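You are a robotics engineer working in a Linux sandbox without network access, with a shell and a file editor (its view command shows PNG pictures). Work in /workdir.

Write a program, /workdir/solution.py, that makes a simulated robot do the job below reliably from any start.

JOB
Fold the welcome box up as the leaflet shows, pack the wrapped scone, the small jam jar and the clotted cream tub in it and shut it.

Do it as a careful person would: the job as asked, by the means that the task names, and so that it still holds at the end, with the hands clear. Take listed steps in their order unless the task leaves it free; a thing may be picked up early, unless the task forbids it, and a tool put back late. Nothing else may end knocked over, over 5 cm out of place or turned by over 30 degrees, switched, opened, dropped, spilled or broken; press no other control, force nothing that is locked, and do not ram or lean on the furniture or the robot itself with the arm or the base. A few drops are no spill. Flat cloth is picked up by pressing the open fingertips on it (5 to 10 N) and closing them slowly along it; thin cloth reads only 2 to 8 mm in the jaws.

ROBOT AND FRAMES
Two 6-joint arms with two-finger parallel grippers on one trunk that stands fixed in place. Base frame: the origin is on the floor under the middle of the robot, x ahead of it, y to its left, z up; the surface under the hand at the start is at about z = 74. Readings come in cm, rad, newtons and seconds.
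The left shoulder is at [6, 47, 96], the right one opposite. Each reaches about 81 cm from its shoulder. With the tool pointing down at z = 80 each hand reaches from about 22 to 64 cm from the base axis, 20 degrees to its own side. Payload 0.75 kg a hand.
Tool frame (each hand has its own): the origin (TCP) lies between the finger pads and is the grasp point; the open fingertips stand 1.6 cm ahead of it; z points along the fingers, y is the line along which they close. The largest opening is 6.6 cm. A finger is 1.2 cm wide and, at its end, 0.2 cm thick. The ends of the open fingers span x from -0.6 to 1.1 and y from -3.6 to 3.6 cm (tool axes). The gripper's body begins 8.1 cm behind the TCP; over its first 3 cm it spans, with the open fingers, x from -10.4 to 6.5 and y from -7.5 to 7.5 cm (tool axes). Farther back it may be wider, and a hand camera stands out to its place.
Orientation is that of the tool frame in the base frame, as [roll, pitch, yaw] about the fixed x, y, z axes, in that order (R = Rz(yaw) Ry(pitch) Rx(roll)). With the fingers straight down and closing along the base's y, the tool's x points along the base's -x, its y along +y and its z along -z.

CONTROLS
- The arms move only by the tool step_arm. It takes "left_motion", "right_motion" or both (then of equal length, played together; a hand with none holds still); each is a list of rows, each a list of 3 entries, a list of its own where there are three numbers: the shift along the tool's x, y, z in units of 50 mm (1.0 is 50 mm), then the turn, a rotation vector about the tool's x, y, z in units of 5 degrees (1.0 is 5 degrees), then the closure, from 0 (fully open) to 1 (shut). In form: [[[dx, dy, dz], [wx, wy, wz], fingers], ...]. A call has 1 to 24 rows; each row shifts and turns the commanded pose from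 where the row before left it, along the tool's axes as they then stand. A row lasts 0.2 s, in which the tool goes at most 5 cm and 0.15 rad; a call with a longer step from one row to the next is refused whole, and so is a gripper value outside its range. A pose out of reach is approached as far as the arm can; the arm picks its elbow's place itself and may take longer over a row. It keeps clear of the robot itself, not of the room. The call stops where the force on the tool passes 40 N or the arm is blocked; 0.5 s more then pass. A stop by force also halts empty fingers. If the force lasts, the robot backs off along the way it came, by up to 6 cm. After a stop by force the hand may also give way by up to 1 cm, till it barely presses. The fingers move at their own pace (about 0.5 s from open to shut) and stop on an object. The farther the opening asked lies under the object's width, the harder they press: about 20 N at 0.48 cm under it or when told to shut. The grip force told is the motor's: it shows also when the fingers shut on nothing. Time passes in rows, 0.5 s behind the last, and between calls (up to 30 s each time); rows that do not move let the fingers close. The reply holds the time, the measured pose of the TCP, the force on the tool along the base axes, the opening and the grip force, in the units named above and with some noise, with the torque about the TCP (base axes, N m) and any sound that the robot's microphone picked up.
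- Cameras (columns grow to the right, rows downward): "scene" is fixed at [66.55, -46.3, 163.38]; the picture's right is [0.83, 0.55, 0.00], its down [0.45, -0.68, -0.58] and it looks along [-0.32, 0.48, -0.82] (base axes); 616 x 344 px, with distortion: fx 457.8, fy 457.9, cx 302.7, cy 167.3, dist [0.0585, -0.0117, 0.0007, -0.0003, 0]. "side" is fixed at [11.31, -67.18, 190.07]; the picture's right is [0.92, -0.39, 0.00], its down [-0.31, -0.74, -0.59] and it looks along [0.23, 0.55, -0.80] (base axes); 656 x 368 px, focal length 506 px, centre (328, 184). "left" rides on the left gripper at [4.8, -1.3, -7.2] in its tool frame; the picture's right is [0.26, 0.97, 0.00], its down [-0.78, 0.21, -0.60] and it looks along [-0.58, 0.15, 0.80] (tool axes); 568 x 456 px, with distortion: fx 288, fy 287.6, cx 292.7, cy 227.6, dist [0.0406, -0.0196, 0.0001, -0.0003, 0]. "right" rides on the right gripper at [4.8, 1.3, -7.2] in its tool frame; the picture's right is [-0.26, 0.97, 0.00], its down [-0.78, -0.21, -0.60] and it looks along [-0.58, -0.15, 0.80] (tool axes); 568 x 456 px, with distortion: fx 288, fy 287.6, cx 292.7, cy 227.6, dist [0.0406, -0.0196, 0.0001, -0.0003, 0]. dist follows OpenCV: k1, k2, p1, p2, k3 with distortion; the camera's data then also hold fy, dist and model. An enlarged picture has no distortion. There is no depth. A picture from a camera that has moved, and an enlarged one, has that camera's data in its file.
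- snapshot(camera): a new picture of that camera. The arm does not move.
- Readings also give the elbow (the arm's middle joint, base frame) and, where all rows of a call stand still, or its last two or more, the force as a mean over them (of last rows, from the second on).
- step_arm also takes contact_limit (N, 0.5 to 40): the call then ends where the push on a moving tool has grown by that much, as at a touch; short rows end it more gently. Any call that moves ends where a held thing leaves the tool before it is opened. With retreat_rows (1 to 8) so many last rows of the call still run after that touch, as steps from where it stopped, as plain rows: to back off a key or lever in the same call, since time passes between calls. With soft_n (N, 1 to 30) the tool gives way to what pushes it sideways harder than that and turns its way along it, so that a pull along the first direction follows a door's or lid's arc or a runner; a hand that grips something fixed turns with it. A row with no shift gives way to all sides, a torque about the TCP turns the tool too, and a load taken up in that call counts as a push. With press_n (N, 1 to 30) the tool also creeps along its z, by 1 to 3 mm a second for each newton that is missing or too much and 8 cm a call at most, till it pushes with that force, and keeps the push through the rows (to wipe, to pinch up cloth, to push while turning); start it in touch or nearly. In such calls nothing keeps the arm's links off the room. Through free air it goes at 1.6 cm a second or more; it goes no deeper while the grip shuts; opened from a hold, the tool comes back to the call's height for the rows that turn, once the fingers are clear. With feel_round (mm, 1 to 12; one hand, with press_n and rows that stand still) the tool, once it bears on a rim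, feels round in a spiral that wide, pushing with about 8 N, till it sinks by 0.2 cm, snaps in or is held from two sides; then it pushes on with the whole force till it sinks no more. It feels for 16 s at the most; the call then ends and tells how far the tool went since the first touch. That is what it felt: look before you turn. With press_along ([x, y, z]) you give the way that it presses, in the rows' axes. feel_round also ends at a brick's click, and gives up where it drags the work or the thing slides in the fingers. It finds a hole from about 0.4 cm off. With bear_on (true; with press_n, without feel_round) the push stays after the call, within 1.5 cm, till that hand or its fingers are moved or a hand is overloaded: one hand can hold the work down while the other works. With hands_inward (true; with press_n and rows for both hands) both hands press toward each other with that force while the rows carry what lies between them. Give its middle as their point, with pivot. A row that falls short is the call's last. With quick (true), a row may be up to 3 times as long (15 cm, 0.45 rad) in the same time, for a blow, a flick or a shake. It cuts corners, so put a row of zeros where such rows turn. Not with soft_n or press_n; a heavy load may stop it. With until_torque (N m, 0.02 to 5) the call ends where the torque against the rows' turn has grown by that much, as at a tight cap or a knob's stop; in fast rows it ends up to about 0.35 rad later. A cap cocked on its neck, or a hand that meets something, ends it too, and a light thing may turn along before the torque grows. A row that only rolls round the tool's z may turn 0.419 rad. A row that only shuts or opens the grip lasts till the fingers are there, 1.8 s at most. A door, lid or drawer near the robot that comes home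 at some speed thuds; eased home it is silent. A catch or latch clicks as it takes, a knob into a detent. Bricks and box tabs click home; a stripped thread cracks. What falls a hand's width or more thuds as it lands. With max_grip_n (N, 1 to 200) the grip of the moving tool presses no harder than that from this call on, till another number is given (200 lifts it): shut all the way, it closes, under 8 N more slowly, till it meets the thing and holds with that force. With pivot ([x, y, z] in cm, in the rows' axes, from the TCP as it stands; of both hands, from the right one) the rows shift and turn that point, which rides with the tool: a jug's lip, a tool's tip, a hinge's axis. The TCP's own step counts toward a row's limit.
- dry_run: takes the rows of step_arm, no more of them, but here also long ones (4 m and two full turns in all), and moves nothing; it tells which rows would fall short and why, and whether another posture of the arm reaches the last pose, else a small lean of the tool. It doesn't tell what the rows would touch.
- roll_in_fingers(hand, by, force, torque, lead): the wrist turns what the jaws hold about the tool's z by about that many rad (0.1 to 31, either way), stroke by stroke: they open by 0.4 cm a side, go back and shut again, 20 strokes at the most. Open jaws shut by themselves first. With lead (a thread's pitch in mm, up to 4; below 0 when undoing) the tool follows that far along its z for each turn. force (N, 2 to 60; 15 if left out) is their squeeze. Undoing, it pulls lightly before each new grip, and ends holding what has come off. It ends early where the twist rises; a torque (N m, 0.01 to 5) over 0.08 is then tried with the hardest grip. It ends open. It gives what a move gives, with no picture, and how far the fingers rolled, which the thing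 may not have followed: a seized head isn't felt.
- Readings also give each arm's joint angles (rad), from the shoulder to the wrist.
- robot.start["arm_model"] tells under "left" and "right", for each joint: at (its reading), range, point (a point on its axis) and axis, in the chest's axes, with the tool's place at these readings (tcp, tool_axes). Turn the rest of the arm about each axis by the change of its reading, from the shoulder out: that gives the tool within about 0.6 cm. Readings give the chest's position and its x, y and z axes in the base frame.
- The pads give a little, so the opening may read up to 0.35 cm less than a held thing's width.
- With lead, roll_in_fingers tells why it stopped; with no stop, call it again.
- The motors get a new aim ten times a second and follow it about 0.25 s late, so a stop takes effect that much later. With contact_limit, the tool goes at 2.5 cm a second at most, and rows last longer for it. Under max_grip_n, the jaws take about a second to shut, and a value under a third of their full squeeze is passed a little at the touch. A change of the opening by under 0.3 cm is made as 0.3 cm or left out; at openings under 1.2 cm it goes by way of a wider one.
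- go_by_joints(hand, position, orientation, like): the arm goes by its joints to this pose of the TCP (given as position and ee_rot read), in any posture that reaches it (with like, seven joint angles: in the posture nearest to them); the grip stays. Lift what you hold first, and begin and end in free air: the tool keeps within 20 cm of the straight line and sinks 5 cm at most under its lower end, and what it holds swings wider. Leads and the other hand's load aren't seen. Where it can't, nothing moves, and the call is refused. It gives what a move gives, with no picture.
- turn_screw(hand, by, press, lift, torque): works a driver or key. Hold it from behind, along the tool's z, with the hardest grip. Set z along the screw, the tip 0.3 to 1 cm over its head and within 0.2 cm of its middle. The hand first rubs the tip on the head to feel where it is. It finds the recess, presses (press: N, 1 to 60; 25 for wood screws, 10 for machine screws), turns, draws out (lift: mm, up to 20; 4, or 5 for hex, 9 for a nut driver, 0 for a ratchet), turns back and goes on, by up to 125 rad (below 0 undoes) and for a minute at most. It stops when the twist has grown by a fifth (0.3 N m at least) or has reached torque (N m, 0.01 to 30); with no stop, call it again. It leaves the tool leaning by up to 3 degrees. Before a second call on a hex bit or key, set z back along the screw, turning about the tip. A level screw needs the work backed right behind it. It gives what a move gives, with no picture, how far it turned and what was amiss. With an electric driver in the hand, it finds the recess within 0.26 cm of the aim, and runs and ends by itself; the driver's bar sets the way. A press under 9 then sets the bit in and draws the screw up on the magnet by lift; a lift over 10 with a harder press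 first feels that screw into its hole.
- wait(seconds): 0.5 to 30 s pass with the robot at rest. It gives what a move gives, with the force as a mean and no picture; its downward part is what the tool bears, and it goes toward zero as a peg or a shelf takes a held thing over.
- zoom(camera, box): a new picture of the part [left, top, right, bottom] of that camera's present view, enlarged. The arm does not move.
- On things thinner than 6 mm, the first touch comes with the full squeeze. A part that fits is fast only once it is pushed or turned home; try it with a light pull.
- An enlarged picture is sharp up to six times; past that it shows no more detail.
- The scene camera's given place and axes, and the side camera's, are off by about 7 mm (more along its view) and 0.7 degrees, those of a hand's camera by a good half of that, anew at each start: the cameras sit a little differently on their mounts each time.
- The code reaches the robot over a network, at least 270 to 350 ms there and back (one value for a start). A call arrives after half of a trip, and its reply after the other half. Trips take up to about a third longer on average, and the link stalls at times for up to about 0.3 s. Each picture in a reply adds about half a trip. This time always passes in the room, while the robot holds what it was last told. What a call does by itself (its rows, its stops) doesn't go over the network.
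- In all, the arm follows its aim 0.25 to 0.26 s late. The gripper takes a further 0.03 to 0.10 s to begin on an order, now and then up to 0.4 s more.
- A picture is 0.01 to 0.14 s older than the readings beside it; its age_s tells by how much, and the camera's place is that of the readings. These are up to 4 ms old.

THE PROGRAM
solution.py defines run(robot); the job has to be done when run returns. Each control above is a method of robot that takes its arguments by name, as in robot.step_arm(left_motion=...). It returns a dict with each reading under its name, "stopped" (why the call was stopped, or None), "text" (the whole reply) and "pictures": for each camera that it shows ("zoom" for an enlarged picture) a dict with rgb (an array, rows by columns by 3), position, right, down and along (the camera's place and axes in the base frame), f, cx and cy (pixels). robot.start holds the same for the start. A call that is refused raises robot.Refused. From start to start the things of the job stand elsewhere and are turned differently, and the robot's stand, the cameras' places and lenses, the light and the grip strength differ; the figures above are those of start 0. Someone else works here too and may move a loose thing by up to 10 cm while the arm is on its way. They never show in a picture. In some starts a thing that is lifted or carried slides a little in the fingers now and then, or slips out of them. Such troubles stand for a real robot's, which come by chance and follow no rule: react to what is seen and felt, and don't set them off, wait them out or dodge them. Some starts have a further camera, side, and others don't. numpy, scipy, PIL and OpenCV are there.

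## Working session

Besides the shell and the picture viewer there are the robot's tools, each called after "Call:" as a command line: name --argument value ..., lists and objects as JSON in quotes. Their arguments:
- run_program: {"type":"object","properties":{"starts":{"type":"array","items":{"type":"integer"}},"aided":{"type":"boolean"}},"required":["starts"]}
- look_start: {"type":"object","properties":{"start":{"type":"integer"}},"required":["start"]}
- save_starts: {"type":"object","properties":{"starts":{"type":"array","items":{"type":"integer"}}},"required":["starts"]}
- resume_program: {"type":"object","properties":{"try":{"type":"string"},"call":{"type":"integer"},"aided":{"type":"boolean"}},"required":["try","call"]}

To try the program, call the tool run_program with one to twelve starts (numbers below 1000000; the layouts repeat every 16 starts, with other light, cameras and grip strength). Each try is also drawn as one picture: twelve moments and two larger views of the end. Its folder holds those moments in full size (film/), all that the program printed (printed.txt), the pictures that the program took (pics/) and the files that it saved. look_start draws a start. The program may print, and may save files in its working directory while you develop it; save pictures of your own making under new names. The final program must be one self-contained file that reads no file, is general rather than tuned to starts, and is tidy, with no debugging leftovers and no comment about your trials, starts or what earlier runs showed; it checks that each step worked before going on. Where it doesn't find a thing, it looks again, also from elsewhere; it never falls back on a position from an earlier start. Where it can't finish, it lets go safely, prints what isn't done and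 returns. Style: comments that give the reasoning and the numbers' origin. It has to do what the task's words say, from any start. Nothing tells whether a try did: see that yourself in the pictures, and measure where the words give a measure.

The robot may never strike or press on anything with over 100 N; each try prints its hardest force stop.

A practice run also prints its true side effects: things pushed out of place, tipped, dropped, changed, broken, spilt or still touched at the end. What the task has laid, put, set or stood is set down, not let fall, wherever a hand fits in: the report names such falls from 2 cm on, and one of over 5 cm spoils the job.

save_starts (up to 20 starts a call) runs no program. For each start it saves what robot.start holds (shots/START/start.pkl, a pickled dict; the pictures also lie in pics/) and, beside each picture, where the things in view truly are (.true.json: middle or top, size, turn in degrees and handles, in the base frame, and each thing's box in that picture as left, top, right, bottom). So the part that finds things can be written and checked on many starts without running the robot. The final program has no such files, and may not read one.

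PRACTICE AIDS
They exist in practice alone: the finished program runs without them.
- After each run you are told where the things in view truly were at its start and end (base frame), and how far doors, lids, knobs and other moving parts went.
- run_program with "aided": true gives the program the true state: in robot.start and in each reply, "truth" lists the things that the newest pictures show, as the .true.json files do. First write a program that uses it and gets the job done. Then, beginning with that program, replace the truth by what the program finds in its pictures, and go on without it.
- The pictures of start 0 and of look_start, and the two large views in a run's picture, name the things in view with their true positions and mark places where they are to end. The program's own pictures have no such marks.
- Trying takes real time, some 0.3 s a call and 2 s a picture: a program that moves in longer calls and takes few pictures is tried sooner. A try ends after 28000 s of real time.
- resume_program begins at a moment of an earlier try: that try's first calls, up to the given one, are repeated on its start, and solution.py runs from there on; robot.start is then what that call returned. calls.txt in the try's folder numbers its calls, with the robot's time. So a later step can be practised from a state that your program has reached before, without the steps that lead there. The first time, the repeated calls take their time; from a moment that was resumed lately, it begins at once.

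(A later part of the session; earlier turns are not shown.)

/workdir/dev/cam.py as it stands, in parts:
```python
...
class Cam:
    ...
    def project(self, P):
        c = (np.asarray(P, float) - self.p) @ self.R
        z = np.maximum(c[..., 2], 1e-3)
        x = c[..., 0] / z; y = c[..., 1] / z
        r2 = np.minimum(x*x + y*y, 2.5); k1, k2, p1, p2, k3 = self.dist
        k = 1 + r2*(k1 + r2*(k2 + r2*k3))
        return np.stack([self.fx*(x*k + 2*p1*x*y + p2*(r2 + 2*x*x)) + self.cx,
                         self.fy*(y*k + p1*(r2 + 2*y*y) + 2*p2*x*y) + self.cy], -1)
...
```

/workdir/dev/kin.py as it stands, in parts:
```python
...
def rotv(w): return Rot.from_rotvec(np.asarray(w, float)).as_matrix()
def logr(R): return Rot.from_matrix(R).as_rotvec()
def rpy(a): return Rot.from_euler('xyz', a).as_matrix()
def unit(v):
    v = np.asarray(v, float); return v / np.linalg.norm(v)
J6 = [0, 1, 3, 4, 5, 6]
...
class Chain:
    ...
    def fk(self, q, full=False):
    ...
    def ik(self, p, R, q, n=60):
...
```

Call:
run_program --starts '[1]'

```text
start 1: the program ran to its end; ended at 25 s after 26 calls; force stops 0; side effects: none; picture: runs/005_start1/film.png
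truly, at the start (base frame, cm): welcome box middle [36.4, 11.7, 74.1], turned -16.0 degrees; wrapped scone middle [51.1, -14.9, 75.5], turned -105.0 degrees; welcome box inside top [36.4, 11.9, 74.3], turned -16.0 degrees; small jam jar middle [60.1, 5.5, 75.6], turned -19.0 degrees; clotted cream tub middle [30.2, -15.6, 75.3], turned -141.0 degrees; welcome box left side middle [25.5, 14.8, 74.1], turned to -0.0 degrees (shut 90.0, open 0.0); welcome box front wall middle [33.4, 1.3, 74.1], turned to -0.0 degrees (shut 90.0, open 0.0); welcome box back wall middle [39.4, 22.1, 74.1], turned to -0.0 degrees (shut 90.0, open 0.0); welcome box left front ear middle [22.6, 4.5, 74.1], turned to -0.0 degrees (shut 90.0, open 0.0); welcome box left back ear middle [28.5, 25.2, 74.1], turned to 0.0 degrees (shut 90.0, open 0.0); welcome box wall top middle [32.6, -1.6, 74.1], turned to -0.0 degrees (shut 90.0, open 0.0); welcome box right side middle [47.3, 8.6, 74.1], turned to -0.0 degrees (shut 90.0, open 0.0); welcome box inner wall middle [31.8, -4.4, 74.1], turned to -0.0 degrees (shut 90.0, open 0.0); welcome box right front ear middle [44.3, -1.7, 74.1], turned to -0.0 degrees (shut 90.0, open 0.0); welcome box right back ear middle [50.2, 18.9, 74.1], turned to 0.0 degrees (shut 90.0, open 0.0); welcome box lid middle [42.2, 32.0, 74.1], turned to 0.0 degrees (shut 90.0, open 0.0)
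truly, at the end (base frame, cm): welcome box middle [36.4, 11.7, 74.1], turned -16.0 degrees; wrapped scone middle [51.1, -14.9, 75.5], turned -105.0 degrees; welcome box inside top [36.4, 11.9, 74.3], turned -16.0 degrees; small jam jar middle [60.1, 5.5, 75.6], turned -19.0 degrees; clotted cream tub middle [30.2, -15.6, 75.3], turned -141.0 degrees; welcome box inner wall middle [31.8, -4.4, 74.1], turned to -0.0 degrees (shut 90.0, open 0.0); welcome box wall top middle [32.6, -1.6, 74.1], turned to -0.0 degrees (shut 90.0, open 0.0); welcome box right front ear middle [44.3, -1.7, 74.1], turned to -0.0 degrees (shut 90.0, open 0.0); welcome box front wall middle [33.4, 1.3, 74.1], turned to -0.0 degrees (shut 90.0, open 0.0); welcome box left side middle [25.5, 14.8, 74.1], turned to -0.0 degrees (shut 90.0, open 0.0); welcome box back wall middle [39.4, 22.1, 74.1], turned to -0.0 degrees (shut 90.0, open 0.0); welcome box left front ear middle [22.6, 4.5, 74.1], turned to -0.0 degrees (shut 90.0, open 0.0); welcome box left back ear middle [28.5, 25.2, 74.1], turned to 0.0 degrees (shut 90.0, open 0.0); welcome box right side middle [47.3, 8.6, 74.1], turned to -0.0 degrees (shut 90.0, open 0.0); welcome box right back ear middle [50.2, 18.9, 74.1], turned to 0.0 degrees (shut 90.0, open 0.0); welcome box lid middle [42.2, 32.0, 74.1], turned to 0.0 degrees (shut 90.0, open 0.0)
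truly, parts that move: welcome box left side turns from 90 (shut) to 0 (open) degrees: -0 at the start, -0 to -0 on the way, -0 at the end; welcome box front wall turns from 90 (shut) to 0 (open) degrees: -0 at the start, -0 to -0 on the way, -0 at the end; welcome box back wall turns from 90 (shut) to 0 (open) degrees: -0 at the start, -0 to -0 on the way, -0 at the end; welcome box left front ear turns from 90 (shut) to 0 (open) degrees: -0 at the start, -0 to -0 on the way, -0 at the end; welcome box left back ear turns from 90 (shut) to 0 (open) degrees: 0 at the start, 0 to 0 on the way, 0 at the end; welcome box wall top turns from 90 (shut) to 0 (open) degrees: -0 at the start, -0 to -0 on the way, -0 at the end; welcome box right side turns from 90 (shut) to 0 (open) degrees: -0 at the start, -0 to -0 on the way, -0 at the end; welcome box inner wall turns from 90 (shut) to 0 (open) degrees: -0 at the start, -0 to -0 on the way, -0 at the end
[37.76, -22.03, 91.54] [3.126, -0.977, -1.639] [0.895, 0.768, 0.0, 1.169, -0.539, 2.032, -0.628]
[37.85, -22.07, 91.52] [-2.157, -0.016, 3.067] [0.895, 0.773, 0.0, 1.166, -0.545, 2.035, 0.932]
```

```bash
cd /workdir; cat > dev/an_out.py <<'E'
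import pickle,sys,numpy as np
exec(open('dev/kin.py').read()); exec(open('dev/cam.py').read())
out=pickle.load(open('runs/005_start1/out.pkl','rb'))
a=np.radians(-16); u=np.array([np.cos(a),np.sin(a),0]); v=np.array([-u[1],u[0],0]); o=np.array([36.4,11.7,74.25])
S=25
V,U=np.meshgrid(np.arange(-22,37,1/S),np.arange(-17,17,1/S))
P=o+U[...,None]*u+V[...,None]*v
acc=np.zeros(U.shape+(3,)); w=np.zeros(U.shape)
for p in out['blank']:
    c=Cam(p); uv=c.project(P).astype(np.float32); H,W=c.rgb.shape[:2]
    im=cv2.remap(c.rgb,uv[...,0],uv[...,1],cv2.INTER_LINEAR)
    m=np.clip(np.minimum(np.minimum(uv[...,0],W-1-uv[...,0]),np.minimum(uv[...,1],H-1-uv[...,1])),0,None)**2
    acc+=im*m[...,None]; w+=m
im=(acc/np.maximum(w,1e-6)[...,None]).astype(np.uint8)
cv2.imwrite('/tmp/blank.png',im[...,::-1]); np.save('dev/blank_mosaic.npy',im)
# gripper
tiles=[]
for k,(p,r,pic) in enumerate(out['grip']):
    c=Cam(pic); R=rpy(r); S=20
    Z,A=np.meshgrid(np.arange(-18,4,1/S),np.arange(-12,10,1/S))
    P=np.array(p)+Z[...,None]*R[:,2]+A[...,None]*R[:,1 if k<2 else 0]
    uv=c.project(P).astype(np.float32)
    t=cv2.remap(c.rgb,uv[...,0],uv[...,1],cv2.INTER_LINEAR)
    t=(255*(t/255.)**0.55).astype(np.uint8)
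    for z in range(-18,4,2):
        for aa in range(-12,10,2): cv2.circle(t,((z+18)*S,(aa+12)*S),2 if z*aa==0 else 1,(255,0,0) if z*aa==0 else (0,255,0),-1)
    tiles.append(t)
cv2.imwrite('/tmp/grip.png',np.vstack([np.hstack(tiles[:2]),np.hstack(tiles[2:])])[...,::-1])
L=[p['rgb'] for p in out['leaf']]
cv2.imwrite('/tmp/leaf.png',np.vstack([np.hstack(L[:2]),np.hstack(L[2:4]),np.hstack(L[4:])])[...,::-1])
E
python3 dev/an_out.py
```

```text
(no output)
```

View /tmp/blank.png

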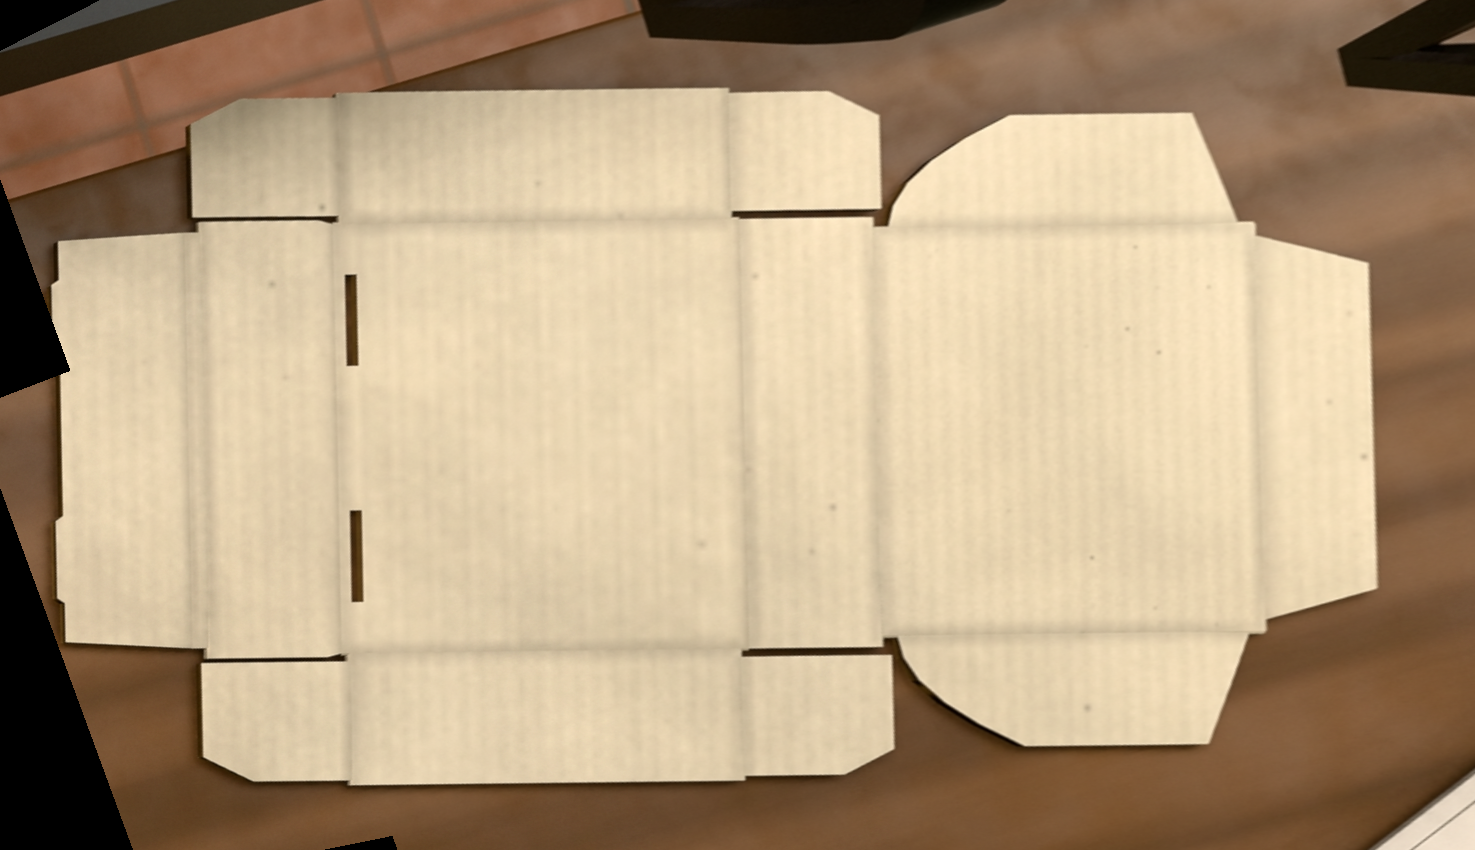

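View /tmp/grip.png

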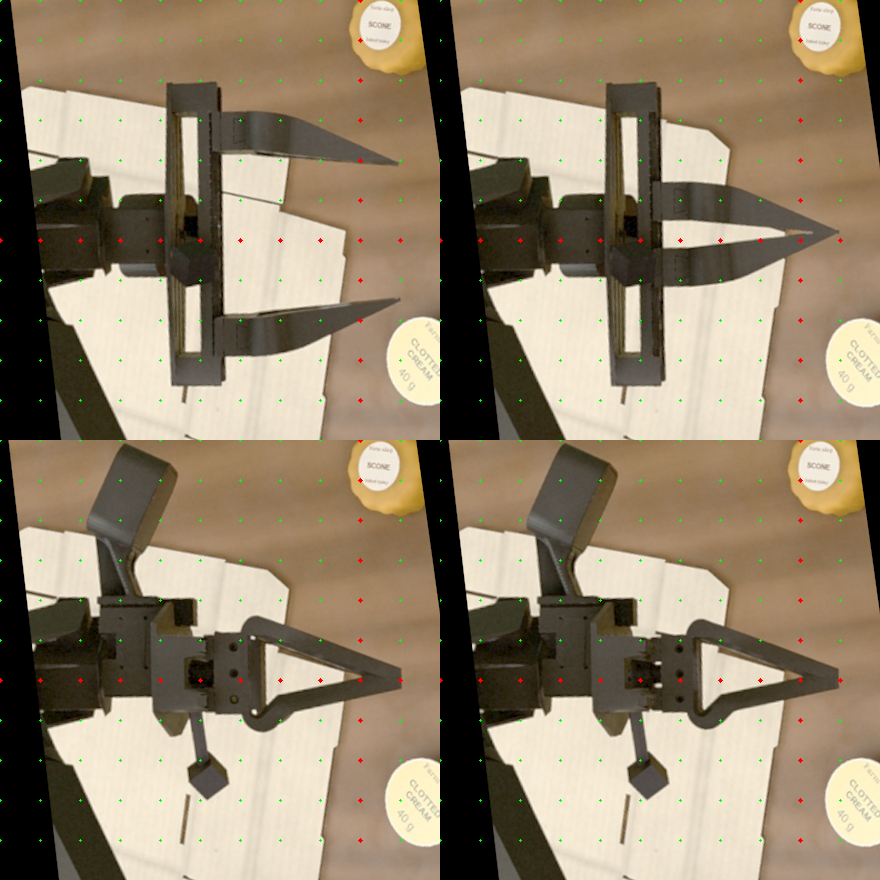

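View /tmp/leaf.png

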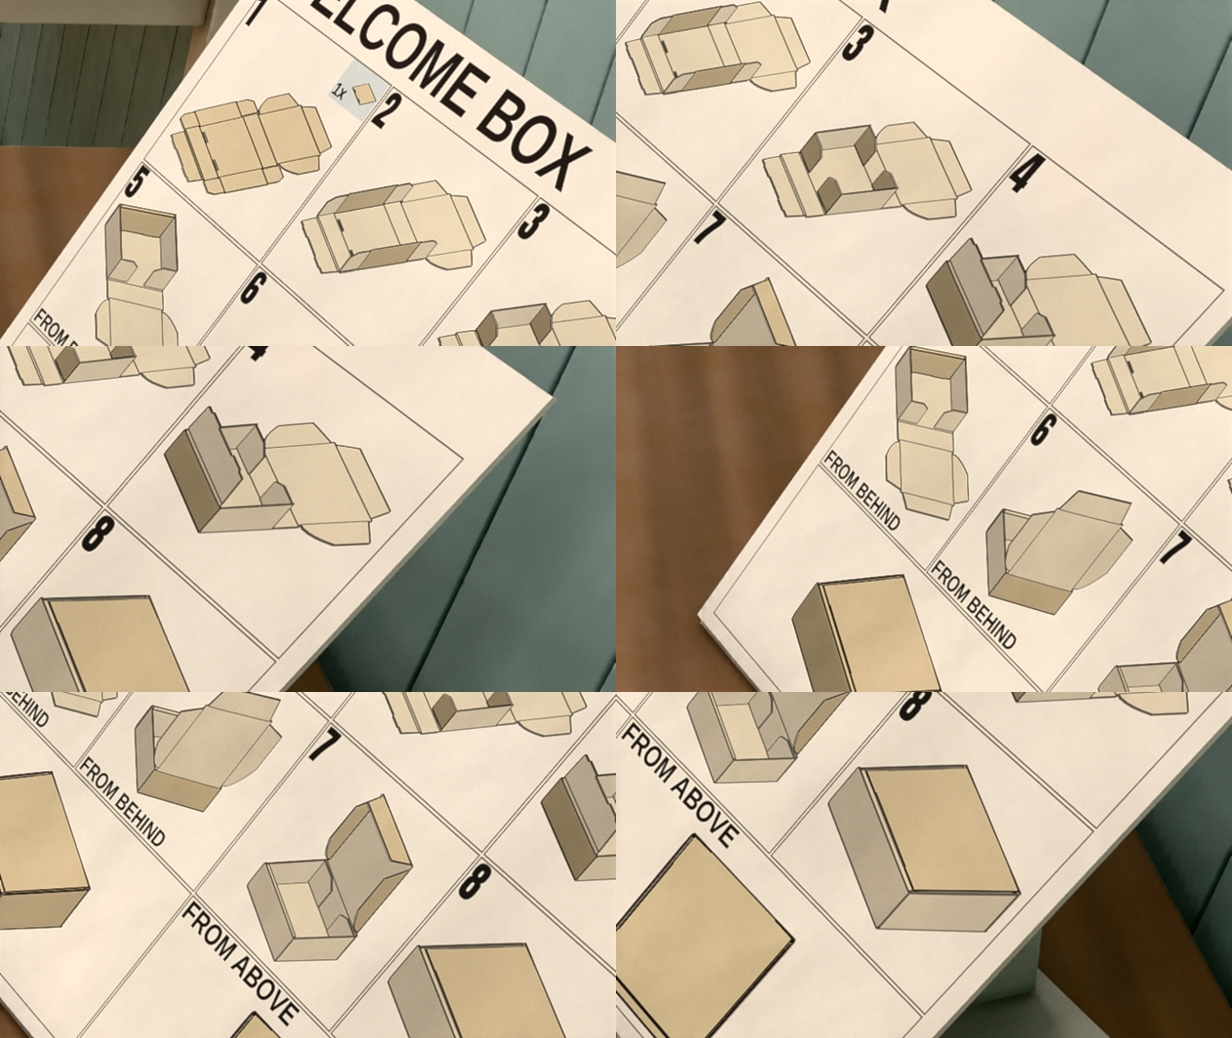

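```bash
cd /workdir; cat > dev/an_outline.py <<'E'
import numpy as np, cv2
np.set_printoptions(precision=2,suppress=True,linewidth=160)
im=np.load('dev/blank_mosaic.npy'); big=cv2.resize(im,None,fx=4,fy=4,interpolation=cv2.INTER_CUBIC)
g=big[...,1]; m=(g>150).astype(np.uint8)
m[:330]=0
n,l,st,_=cv2.connectedComponentsWithStats(m); k=l[435*4,542*4]; m=(l==k).astype(np.uint8)
cs,h=cv2.findContours(m,cv2.RETR_CCOMP,cv2.CHAIN_APPROX_NONE)
a=np.radians(0.85); c=np.array([541.5,436.5])
def T(p):
    p=(p+0.5)/4-0.5-c; v=p[:,0]*np.cos(a)-p[:,1]*np.sin(a); u=p[:,0]*np.sin(a)+p[:,1]*np.cos(a)
    return np.c_[u,v]/25.1
for cc in cs:
    if len(cc)>200:
        p=T(cv2.approxPolyDP(cc,5,True)[:,0].astype(float)); print(' '.join('(%.2f,%.2f)'%tuple(x) for x in p)); print()
E
python3 dev/an_outline.py
```

```text
(-6.38,33.05) (-6.49,32.91) (-7.58,28.67) (-7.66,28.56) (-8.00,28.57) (-8.13,28.51) (-8.18,27.86) (-10.76,26.86) (-12.54,26.07) (-12.52,18.74) (-11.67,17.05) (-10.78,15.68) (-9.85,14.67) (-8.97,14.11) (-8.20,13.92) (-8.17,13.35) (-8.50,13.33) (-8.56,13.25) (-8.55,8.14) (-8.65,7.67) (-8.86,7.68) (-8.90,7.75) (-8.94,13.65) (-12.60,13.63) (-13.61,11.62) (-13.59,7.70) (-13.78,7.60) (-13.79,-7.29) (-13.77,-7.35) (-13.67,-7.28) (-12.93,-7.51) (-12.80,-7.65) (-12.80,-7.87) (-12.69,-7.95) (-12.86,-8.13) (-13.61,-8.37) (-13.58,-8.62) (-13.43,-8.80) (-13.59,-8.95) (-13.58,-9.42) (-13.42,-9.37) (-13.29,-9.49) (-13.40,-9.88) (-13.25,-9.93) (-13.14,-10.09) (-12.98,-10.11) (-13.02,-10.22) (-12.97,-10.39) (-12.89,-10.38) (-12.93,-10.51) (-12.87,-10.62) (-12.95,-10.67) (-12.81,-10.68) (-12.84,-10.78) (-12.56,-11.10) (-12.55,-11.51) (-12.46,-11.62) (-12.31,-11.63) (-12.32,-12.02) (-12.42,-12.12) (-11.83,-12.54) (-11.96,-12.78) (-12.10,-12.78) (-12.01,-12.88) (-11.93,-12.82) (-11.94,-13.16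) (-11.87,-13.23) (-11.99,-13.38) (-11.87,-13.70) (-12.03,-13.74) (-9.00,-13.78) (-8.95,-7.98) (-8.66,-7.99) (-8.59,-8.25) (-8.75,-8.87) (-8.75,-13.35) (-8.71,-13.54) (-8.40,-13.54) (-8.33,-13.61) (-8.26,-15.93) (-8.05,-19.14) (-6.55,-19.14) (-6.32,-19.45) (-4.89,-19.44) (-3.01,-18.75) (-2.85,-18.82) (-2.73,-19.15) (2.83,-19.11) (3.07,-19.41) (6.08,-19.40) (6.40,-19.09) (7.86,-19.09) (8.20,-13.50) (8.61,-13.46) (8.64,-8.89) (8.50,-8.21) (8.53,-7.89) (8.79,-7.88) (8.84,-8.01) (8.84,-13.69) (12.52,-13.67) (13.54,-11.61) (13.58,-7.85) (13.74,-7.83) (13.80,7.76) (13.78,7.86) (13.60,7.93) (13.62,11.83) (12.60,13.84) (8.93,13.80) (8.89,7.86) (8.63,7.82) (8.52,8.21) (8.55,13.40) (8.23,13.45) (8.15,13.53) (8.20,14.08) (8.94,14.28) (9.87,14.87) (10.79,15.88) (11.70,17.29) (12.58,19.04) (12.62,26.32) (12.40,26.48) (8.27,28.03) (8.21,28.65) (8.10,28.74) (7.73,28.72) (7.65,28.81) (6.59,32.99) (6.47,33.20)

(2.80,-7.66) (2.81,-7.25) (2.87,-7.21) (6.04,-7.20) (6.47,-7.25) (6.45,-7.69) (3.03,-7.72)

(-6.60,-7.70) (-6.57,-7.28) (-3.28,-7.26) (-2.94,-7.31) (-2.97,-7.75) (-6.56,-7.78)
```

```bash
cd /workdir
cat > dev/arm0.py <<'E'
FRIC = np.array([.002, .016, .008, .0045, .0045, .004])
def tool_frame(z, y):
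    z = unit(z); y = unit(np.asarray(y, float) - z * np.dot(y, z))
    return np.array([np.cross(y, z), y, z]).T
class Hand:
    def __init__(self, name, start):
        self.name = name
        self.ch = Chain(start['arm_model'][name], np.array([0, 0, 96.]))
        self.q = self.ch.q0.copy(); self.qm = self.q.copy(); self.qc = self.q.copy()
        self.cmd = self.ch.fk(self.q); self.grip = 0.; self.lead = np.zeros(6); self.bias = np.zeros(6)
    def row(self, qc, grip):
        p, R = self.ch.fk(qc); p0, R0 = self.cmd; self.cmd = (p, R); self.qc = qc
        return [list(R0.T @ (p - p0) / 5), list(logr(R0.T @ R) / np.radians(5)), float(grip)]
class Rig:
    def __init__(self, robot):
        self.robot = robot; self.r = robot.start
        self.h = {n: Hand(n, robot.start) for n in ('left', 'right')}
    def play(self, paths):
        n = max(len(p) for p in paths.values()); rows = {}
        for name, path in paths.items():
            h = self.h[name]; rows[name] = []
            for k in range(n):
                q, g = path[min(k, len(path) - 1)]
                h.lead = np.clip(h.lead + 2.0 * (q - h.q), -FRIC, FRIC); h.q = q; h.grip = g
                rows[name].append(h.row(q + h.lead + h.bias, g))
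        for i in range(0, n, 24):
            self.took(self.robot.step_arm(**{k + '_motion': v[i:i + 24] for k, v in rows.items()}))
            if self.r['stopped']: print('STOP', self.r['stopped'])
    def took(self, r):
        self.r = r
        for n, h in self.h.items(): h.qm = np.array(r[n + '_joint angles'])[J6]
    def line(self, name, poses, speed=3.0, turn=0.11, q=None):
        """poses: list of (p, R, grip)"""
        h = self.h[name]; q = h.q if q is None else q; p0, R0 = h.ch.fk(q); g0 = h.grip; out = []
        for p, R, g in poses:
            w = logr(R0.T @ R); n = int(max(np.linalg.norm(p - p0) / speed, np.linalg.norm(w) / turn) + 0.999) or 1
            for i in range(1, n + 1):
                q, e = h.ch.ik(p0 + (p - p0) * i / n, R0 @ rotv(w * i / n), q)
                if e > 0.1: print('IK short', name, np.round(p, 1), round(e, 2))
                out.append((q, g0 + (g - g0) * i / n))
            p0, R0, g0 = p, R, g
        return out
    def settle(self, name, n=2):
        h = self.h[name]
        for _ in range(n):
            e = h.q - h.qm
            d = np.where(np.abs(e) > 0.0015, np.sign(e), 0)
            new = np.where(d != 0, d * FRIC, h.lead)
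            h.bias += np.where(new * h.lead > 0.5 * FRIC**2, e, 0); h.lead = new
            self.play({name: [(h.q, h.grip)]})
    def pose(self, name):
        return np.array(self.r[name + '_position']), rpy(self.r[name + '_ee_rot'])
E
cat dev/kin.py dev/cam.py dev/arm0.py > solution.py; cat >> solution.py <<'E'
import pickle
def run(robot):
    rig=Rig(robot); rng=np.random.default_rng(1); out=[]
    th={t['name']:t for t in robot.start['truth']}; b=th['welcome box']; o=np.array(b['centre'])
    home={n:h.ch.fk(h.q) for n,h in rig.h.items()}
    for name,other,sg in (('left','right',1),('right','left',-1)):
        h=rig.h[name]
        rig.play({other:rig.line(other,[(np.array([30,-sg*32,100.]),home[other][1],0)])})
        k=0
        while k<16:
            yaw=rng.uniform(-1.3,1.3); lean=rng.uniform(0,0.7); az=rng.uniform(-1.5,1.5)-sg*0.9
            z=np.array([np.sin(lean)*np.cos(az),np.sin(lean)*np.sin(az),-np.cos(lean)])
            R=tool_frame(z,[-np.sin(yaw),np.cos(yaw),0])
            d=R@np.array([-0.3,0,0.95]); p=o+np.array([rng.uniform(-4,4),rng.uniform(-8,4),0])-d*rng.uniform(9,20)
            q,e=h.ch.ik(p,R,h.q)
            if e>0.01 or q[2]<0.3 or q[4]<0.4 or q[4]>2.0 or p[2]<83 or abs(q[3])>1.2: continue
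            k+=1
            rig.play({name:rig.line(name,[(p,R,0)])}); e0=rig.pose(name)[0]-p
            es=[e0]
            for i in range(2):
                rig.settle(name,1); es.append(rig.pose(name)[0]-p)
            print(name,np.round(es,2).tolist())
            out.append(dict(name=name,r={a:b for a,b in rig.r.items() if a not in('pictures',)},qc=h.qc,pic=robot.snapshot(camera=name)['pictures'][name]))
    pickle.dump(dict(out=out,truth=robot.start['truth'],model=robot.start['arm_model']),open('out.pkl','wb'))
E
```

```text
(no output)
```

Call:
run_program --starts '[13,5]' --aided true

```text
start 13: the program ran to its end; ended at 184 s after 130 calls; force stops 0; side effects: none; picture: runs/006_start13/film.png
truly, at the start (base frame, cm): welcome box middle [36.5, 9.6, 74.1], turned 8.0 degrees; wrapped scone middle [56.1, -11.2, 75.5], turned 140.0 degrees; welcome box inside top [36.5, 9.8, 74.3], turned 8.0 degrees; small jam jar middle [37.9, -16.4, 75.6], turned 19.0 degrees; clotted cream tub middle [36.8, -26.2, 75.3], turned -172.0 degrees; welcome box left side middle [25.3, 8.0, 74.1], turned to -0.0 degrees (shut 90.0, open 0.0); welcome box front wall middle [38.1, -1.1, 74.1], turned to -0.0 degrees (shut 90.0, open 0.0); welcome box back wall middle [34.9, 20.3, 74.1], turned to -0.0 degrees (shut 90.0, open 0.0); welcome box wall top middle [38.5, -4.0, 74.1], turned to -0.0 degrees (shut 90.0, open 0.0); welcome box left front ear middle [26.9, -2.7, 74.1], turned to -0.0 degrees (shut 90.0, open 0.0); welcome box right side middle [47.7, 11.3, 74.1], turned to -0.0 degrees (shut 90.0, open 0.0); welcome box left back ear middle [23.7, 18.6, 74.1], turned to 0.0 degrees (shut 90.0, open 0.0); welcome box inner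 wall middle [38.9, -7.0, 74.1], turned to -0.0 degrees (shut 90.0, open 0.0); welcome box right front ear middle [49.2, 0.6, 74.1], turned to -0.0 degrees (shut 90.0, open 0.0); welcome box right back ear middle [46.1, 21.9, 74.1], turned to 0.0 degrees (shut 90.0, open 0.0); welcome box lid middle [33.4, 30.5, 74.1], turned to 0.0 degrees (shut 90.0, open 0.0)
truly, at the end (base frame, cm): welcome box middle [36.5, 9.6, 74.1], turned 8.0 degrees; wrapped scone middle [56.1, -11.2, 75.5], turned 140.0 degrees; welcome box inside top [36.5, 9.8, 74.3], turned 8.0 degrees; small jam jar middle [37.9, -16.4, 75.6], turned 19.0 degrees; clotted cream tub middle [36.8, -26.2, 75.3], turned -172.0 degrees; welcome box left side middle [25.3, 8.0, 74.1], turned to -0.0 degrees (shut 90.0, open 0.0); welcome box left front ear middle [26.9, -2.7, 74.1], turned to -0.0 degrees (shut 90.0, open 0.0); welcome box front wall middle [38.1, -1.1, 74.1], turned to -0.0 degrees (shut 90.0, open 0.0); welcome box wall top middle [38.5, -4.0, 74.1], turned to -0.0 degrees (shut 90.0, open 0.0); welcome box inner wall middle [38.9, -7.0, 74.1], turned to -0.0 degrees (shut 90.0, open 0.0); welcome box left back ear middle [23.7, 18.6, 74.1], turned to 0.0 degrees (shut 90.0, open 0.0); welcome box back wall middle [34.9, 20.3, 74.1], turned to -0.0 degrees (shut 90.0, open 0.0); welcome box right side middle [47.7, 11.3, 74.1], turned to -0.0 degrees (shut 90.0, open 0.0); welcome box right front ear middle [49.2, 0.6, 74.1], turned to -0.0 degrees (shut 90.0, open 0.0); welcome box right back ear middle [46.1, 21.9, 74.1], turned to 0.0 degrees (shut 90.0, open 0.0); welcome box lid middle [33.4, 30.5, 74.1], turned to 0.0 degrees (shut 90.0, open 0.0)
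truly, parts that move: welcome box left side turns from 90 (shut) to 0 (open) degrees: -0 at the start, -0 to -0 on the way, -0 at the end; welcome box front wall turns from 90 (shut) to 0 (open) degrees: -0 at the start, -0 to -0 on the way, -0 at the end; welcome box back wall turns from 90 (shut) to 0 (open) degrees: -0 at the start, -0 to -0 on the way, -0 at the end; welcome box wall top turns from 90 (shut) to 0 (open) degrees: -0 at the start, -0 to -0 on the way, -0 at the end; welcome box left front ear turns from 90 (shut) to 0 (open) degrees: -0 at the start, -0 to -0 on the way, -0 at the end; welcome box right side turns from 90 (shut) to 0 (open) degrees: -0 at the start, -0 to -0 on the way, -0 at the end; welcome box left back ear turns from 90 (shut) to 0 (open) degrees: 0 at the start, 0 to 0 on the way, 0 at the end; welcome box inner wall turns from 90 (shut) to 0 (open) degrees: -0 at the start, -0 to -0 on the way, -0 at the end
left [[-0.09, -0.06, 0.02], [0.0, 0.04, -0.26], [-0.08, 0.13, -0.2]]
left [[0.08, 0.26, -0.19], [-0.07, -0.08, 0.19], [-0.14, -0.1, 0.09]]
left [[-0.2, -0.39, 0.29], [-0.01, -0.13, 0.14], [0.04, 0.04, -0.08]]
left [[0.03, -0.05, -0.24], [0.04, -0.0, 0.1], [0.0, -0.15, 0.1]]
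left [[0.2, -0.03, 0.32], [0.05, -0.38, 0.32], [-0.22, -0.06, -0.19]]
left [[-0.13, -0.1, -0.1], [0.09, 0.04, -0.07], [0.09, 0.1, -0.05]]
left [[0.05, -0.06, 0.23], [-0.1, 0.07, 0.04], [-0.16, 0.1, -0.21]]
left [[-0.21, 0.1, -0.5], [-0.18, -0.11, -0.06], [0.14, -0.12, 0.01]]
left [[0.21, -0.19, 0.24], [-0.03, 0.01, 0.03], [-0.1, 0.09, 0.03]]
left [[-0.35, -0.2, -0.07], [0.11, -0.01, 0.03], [0.16, 0.21, -0.18]]
left [[0.26, 0.2, -0.06], [0.18, -0.14, 0.01], [0.0, -0.09, -0.06]]
left [[0.11, -0.1, 0.11], [0.04, -0.16, 0.07], [-0.18, -0.03, -0.2]]
left [[-0.18, 0.04, -0.01], [-0.12, 0.17, -0.06], [-0.01, -0.08, 0.12]]
left [[-0.06, -0.18, 0.06], [0.06, -0.03, -0.14], [0.06, 0.05, -0.24]]
left [[0.11, 0.15, -0.48], [-0.04, 0.14, -0.05], [-0.03, 0.08, 0.1]]
left [[-0.13, -0.09, 0.34], [-0.19, -0.0, 0.31], [0.18, 0.07, 0.05]]
right [[0.05, -0.49, -0.61], [0.12, 0.02, 0.02], [0.12, 0.11, 0.11]]
right [[-0.02, 0.08, 0.2], [0.01, -0.01, -0.44], [0.05, -0.15, -0.35]]
right [[0.21, 0.42, 0.46], [0.04, -0.11, 0.0], [0.07, -0.16, 0.01]]
right [[-0.17, 0.05, 0.02], [0.01, 0.2, 1.13], [-0.13, -0.27, -1.99]]
right [[-0.81, -1.08, -0.91], [-0.02, -0.07, 0.08], [0.0, -0.02, 0.02]]
right [[0.05, 0.09, -0.15], [0.02, 0.19, -0.14], [-0.16, 0.15, -0.33]]
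right [[-0.01, -0.13, -0.1], [-0.05, -0.21, -0.0], [-0.02, 0.05, 0.13]]
right [[0.08, 0.05, 0.33], [0.08, 0.07, 0.07], [0.08, -0.07, -0.06]]
right [[-0.22, -0.09, -0.9], [-0.23, 0.06, 0.14], [0.13, 0.04, 0.25]]
right [[0.12, 0.02, 0.75], [0.1, 0.11, 0.14], [0.12, 0.06, 0.14]]
right [[0.22, -0.05, -0.15], [0.15, 0.02, -0.08], [-0.1, -0.03, -0.71]]
right [[-0.16, -0.12, -0.55], [-0.14, -0.13, 0.03], [-0.03, 0.18, 0.18]]
right [[0.0, 0.1, 0.2], [0.01, -0.15, -0.08], [-0.04, -0.12, 0.04]]
right [[0.05, 0.07, 0.61], [0.02, 0.04, 0.05], [-0.01, -0.16, -0.22]]
right [[0.03, -0.05, -0.06], [0.07, -0.03, -0.04], [-0.17, 0.02, -0.37]]
right [[-0.04, -0.14, -0.65], [-0.17, -0.13, -0.39], [0.05, 0.02, 0.26]]

start 5: the program ran to its end; ended at 193 s after 130 calls; force stops 0; side effects: none; picture: runs/006_start5/film.png
truly, at the start (base frame, cm): welcome box middle [44.8, 3.0, 74.1], turned -6.0 degrees; wrapped scone middle [61.6, -16.2, 75.5], turned 135.0 degrees; welcome box inside top [44.8, 3.2, 74.3], turned -6.0 degrees; small jam jar middle [44.7, -21.6, 75.6], turned 63.0 degrees; clotted cream tub middle [38.3, -30.2, 75.3], turned -17.0 degrees; welcome box left side middle [33.6, 4.3, 74.1], turned to -0.0 degrees (shut 90.0, open 0.0); welcome box left back ear middle [34.8, 15.0, 74.1], turned to 0.0 degrees (shut 90.0, open 0.0); welcome box back wall middle [46.0, 13.8, 74.1], turned to -0.0 degrees (shut 90.0, open 0.0); welcome box left front ear middle [32.4, -6.4, 74.1], turned to -0.0 degrees (shut 90.0, open 0.0); welcome box front wall middle [43.6, -7.7, 74.1], turned to -0.0 degrees (shut 90.0, open 0.0); welcome box inner wall middle [43.0, -13.6, 74.1], turned to -0.0 degrees (shut 90.0, open 0.0); welcome box left lid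 wing middle [37.0, 25.5, 74.1], turned to 0.0 degrees (shut 90.0, open 0.0); welcome box wall top middle [43.3, -10.7, 74.1], turned to -0.0 degrees (shut 90.0, open 0.0); welcome box lid middle [47.2, 24.0, 74.1], turned to 0.0 degrees (shut 90.0, open 0.0); welcome box right side middle [56.1, 1.8, 74.1], turned to -0.0 degrees (shut 90.0, open 0.0); welcome box right back ear middle [57.2, 12.5, 74.1], turned to 0.0 degrees (shut 90.0, open 0.0)
truly, at the end (base frame, cm): welcome box middle [44.8, 3.0, 74.1], turned -6.0 degrees; wrapped scone middle [61.6, -16.2, 75.5], turned 135.0 degrees; welcome box inside top [44.8, 3.2, 74.3], turned -6.0 degrees; small jam jar middle [44.7, -21.6, 75.6], turned 63.0 degrees; clotted cream tub middle [38.3, -30.2, 75.3], turned -17.0 degrees; welcome box wall top middle [43.3, -10.7, 74.1], turned to -0.0 degrees (shut 90.0, open 0.0); welcome box front wall middle [43.6, -7.7, 74.1], turned to -0.0 degrees (shut 90.0, open 0.0); welcome box inner wall middle [43.0, -13.6, 74.1], turned to -0.0 degrees (shut 90.0, open 0.0); welcome box left front ear middle [32.4, -6.4, 74.1], turned to -0.0 degrees (shut 90.0, open 0.0); welcome box right front ear middle [54.9, -8.9, 74.1], turned to -0.0 degrees (shut 90.0, open 0.0); welcome box left side middle [33.6, 4.3, 74.1], turned to -0.0 degrees (shut 90.0, open 0.0); welcome box right side middle [56.1, 1.8, 74.1], turned to -0.0 degrees (shut 90.0, open 0.0); welcome box back wall middle [46.0, 13.8, 74.1], turned to -0.0 degrees (shut 90.0, open 0.0); welcome box left lid wing middle [37.0, 25.5, 74.1], turned to 0.0 degrees (shut 90.0, open 0.0); welcome box left back ear middle [34.8, 15.0, 74.1], turned to 0.0 degrees (shut 90.0, open 0.0); welcome box right back ear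 middle [57.2, 12.5, 74.1], turned to 0.0 degrees (shut 90.0, open 0.0)
truly, parts that move: welcome box left side turns from 90 (shut) to 0 (open) degrees: -0 at the start, -0 to -0 on the way, -0 at the end; welcome box left back ear turns from 90 (shut) to 0 (open) degrees: 0 at the start, 0 to 0 on the way, 0 at the end; welcome box back wall turns from 90 (shut) to 0 (open) degrees: -0 at the start, -0 to -0 on the way, -0 at the end; welcome box left front ear turns from 90 (shut) to 0 (open) degrees: -0 at the start, -0 to -0 on the way, -0 at the end; welcome box front wall turns from 90 (shut) to 0 (open) degrees: -0 at the start, -0 to -0 on the way, -0 at the end; welcome box inner wall turns from 90 (shut) to 0 (open) degrees: -0 at the start, -0 to -0 on the way, -0 at the end; welcome box left lid wing turns from 90 (shut) to 0 (open) degrees: 0 at the start, 0 to 0 on the way, 0 at the end; welcome box wall top turns from 90 (shut) to 0 (open) degrees: -0 at the start, -0 to -0 on the way, -0 at the end
left [[0.09, 0.23, -0.01], [0.13, -0.01, -0.09], [0.03, -0.06, -0.15]]
left [[-0.16, 0.06, -0.44], [0.01, 0.07, -0.08], [-0.02, 0.02, 0.0]]
left [[0.05, -0.24, 0.52], [0.05, -0.06, 0.16], [0.06, 0.07, 0.01]]
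left [[0.33, -0.0, -0.28], [-0.03, -0.03, -0.27], [-0.21, 0.03, -0.21]]
left [[-0.3, 0.19, 0.34], [-0.26, -0.04, -0.55], [-0.02, 0.02, -0.54]]
left [[-0.05, 0.08, -0.53], [-0.11, 0.06, -0.4], [-0.03, 0.08, -0.53]]
left [[0.04, -0.15, 0.02], [-0.03, 0.11, -0.12], [0.04, 0.03, 0.14]]
left [[-0.13, 0.15, 0.1], [-0.06, -0.09, -0.02], [0.1, -0.05, 0.02]]
left [[0.29, -0.16, -0.33], [0.18, 0.05, 0.09], [0.04, 0.05, 0.06]]
left [[0.04, -0.11, 0.61], [0.04, -0.06, -0.03], [0.13, 0.04, -0.12]]
left [[0.03, 0.1, 0.0], [0.05, -0.12, -0.06], [-0.07, -0.21, -0.25]]
left [[0.14, -0.06, 0.02], [-0.13, 0.11, -0.36], [-0.15, -0.09, -0.19]]
left [[-0.07, -0.03, -0.6], [-0.02, 0.03, -0.21], [-0.18, -0.11, 0.2]]
left [[-0.16, -0.05, 0.76], [0.03, -0.08, -0.01], [-0.11, 0.0, -0.04]]
left [[0.12, -0.38, -0.31], [0.0, -0.0, 0.03], [0.1, 0.11, 0.09]]
left [[0.29, 0.11, 0.46], [0.09, -0.03, 0.2], [-0.03, 0.0, -0.15]]
right [[-0.05, -0.14, -0.24], [0.03, 0.21, -0.12], [0.02, 0.12, -0.1]]
right [[-0.0, 0.07, -0.14], [-0.14, 0.07, -0.13], [-0.02, -0.24, -0.49]]
right [[-0.36, -0.07, 0.2], [0.08, -0.08, -0.05], [0.11, -0.05, -0.09]]
right [[-0.0, -0.22, -0.46], [-0.04, 0.01, 0.06], [0.08, 0.2, 0.2]]
right [[-0.11, 0.06, 0.28], [-0.19, 0.15, -0.06], [-0.03, -0.03, -0.14]]
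right [[0.16, 0.1, 0.25], [-0.06, -0.06, 0.03], [-0.11, -0.15, -0.1]]
right [[-0.13, -0.04, -0.13], [0.06, 0.12, 0.05], [0.08, 0.12, 0.02]]
right [[-0.12, 0.14, -0.38], [-0.05, 0.14, 0.09], [-0.06, 0.09, 0.06]]
right [[0.02, -0.04, 0.3], [0.12, 0.17, 0.08], [0.25, 0.15, -0.06]]
right [[0.04, 0.25, -0.04], [-0.04, -0.04, -0.47], [-0.06, -0.09, -0.5]]
right [[-0.14, 0.01, -0.23], [-0.19, 0.03, 0.47], [0.04, -0.04, -0.07]]
right [[-0.04, -0.11, -0.08], [-0.07, -0.15, -0.76], [-0.11, -0.0, -0.53]]
right [[-0.32, -0.02, -1.34], [-0.08, 0.15, -0.04], [0.0, 0.0, 0.07]]
right [[-0.02, -0.29, 0.55], [-0.09, -0.35, 0.47], [0.05, 0.04, 0.1]]
right [[0.28, 0.1, 0.22], [0.22, -0.06, -0.02], [-0.02, -0.05, -0.26]]
right [[0.02, 0.21, 0.09], [0.18, 0.01, -0.12], [0.01, -0.09, -0.16]]
```

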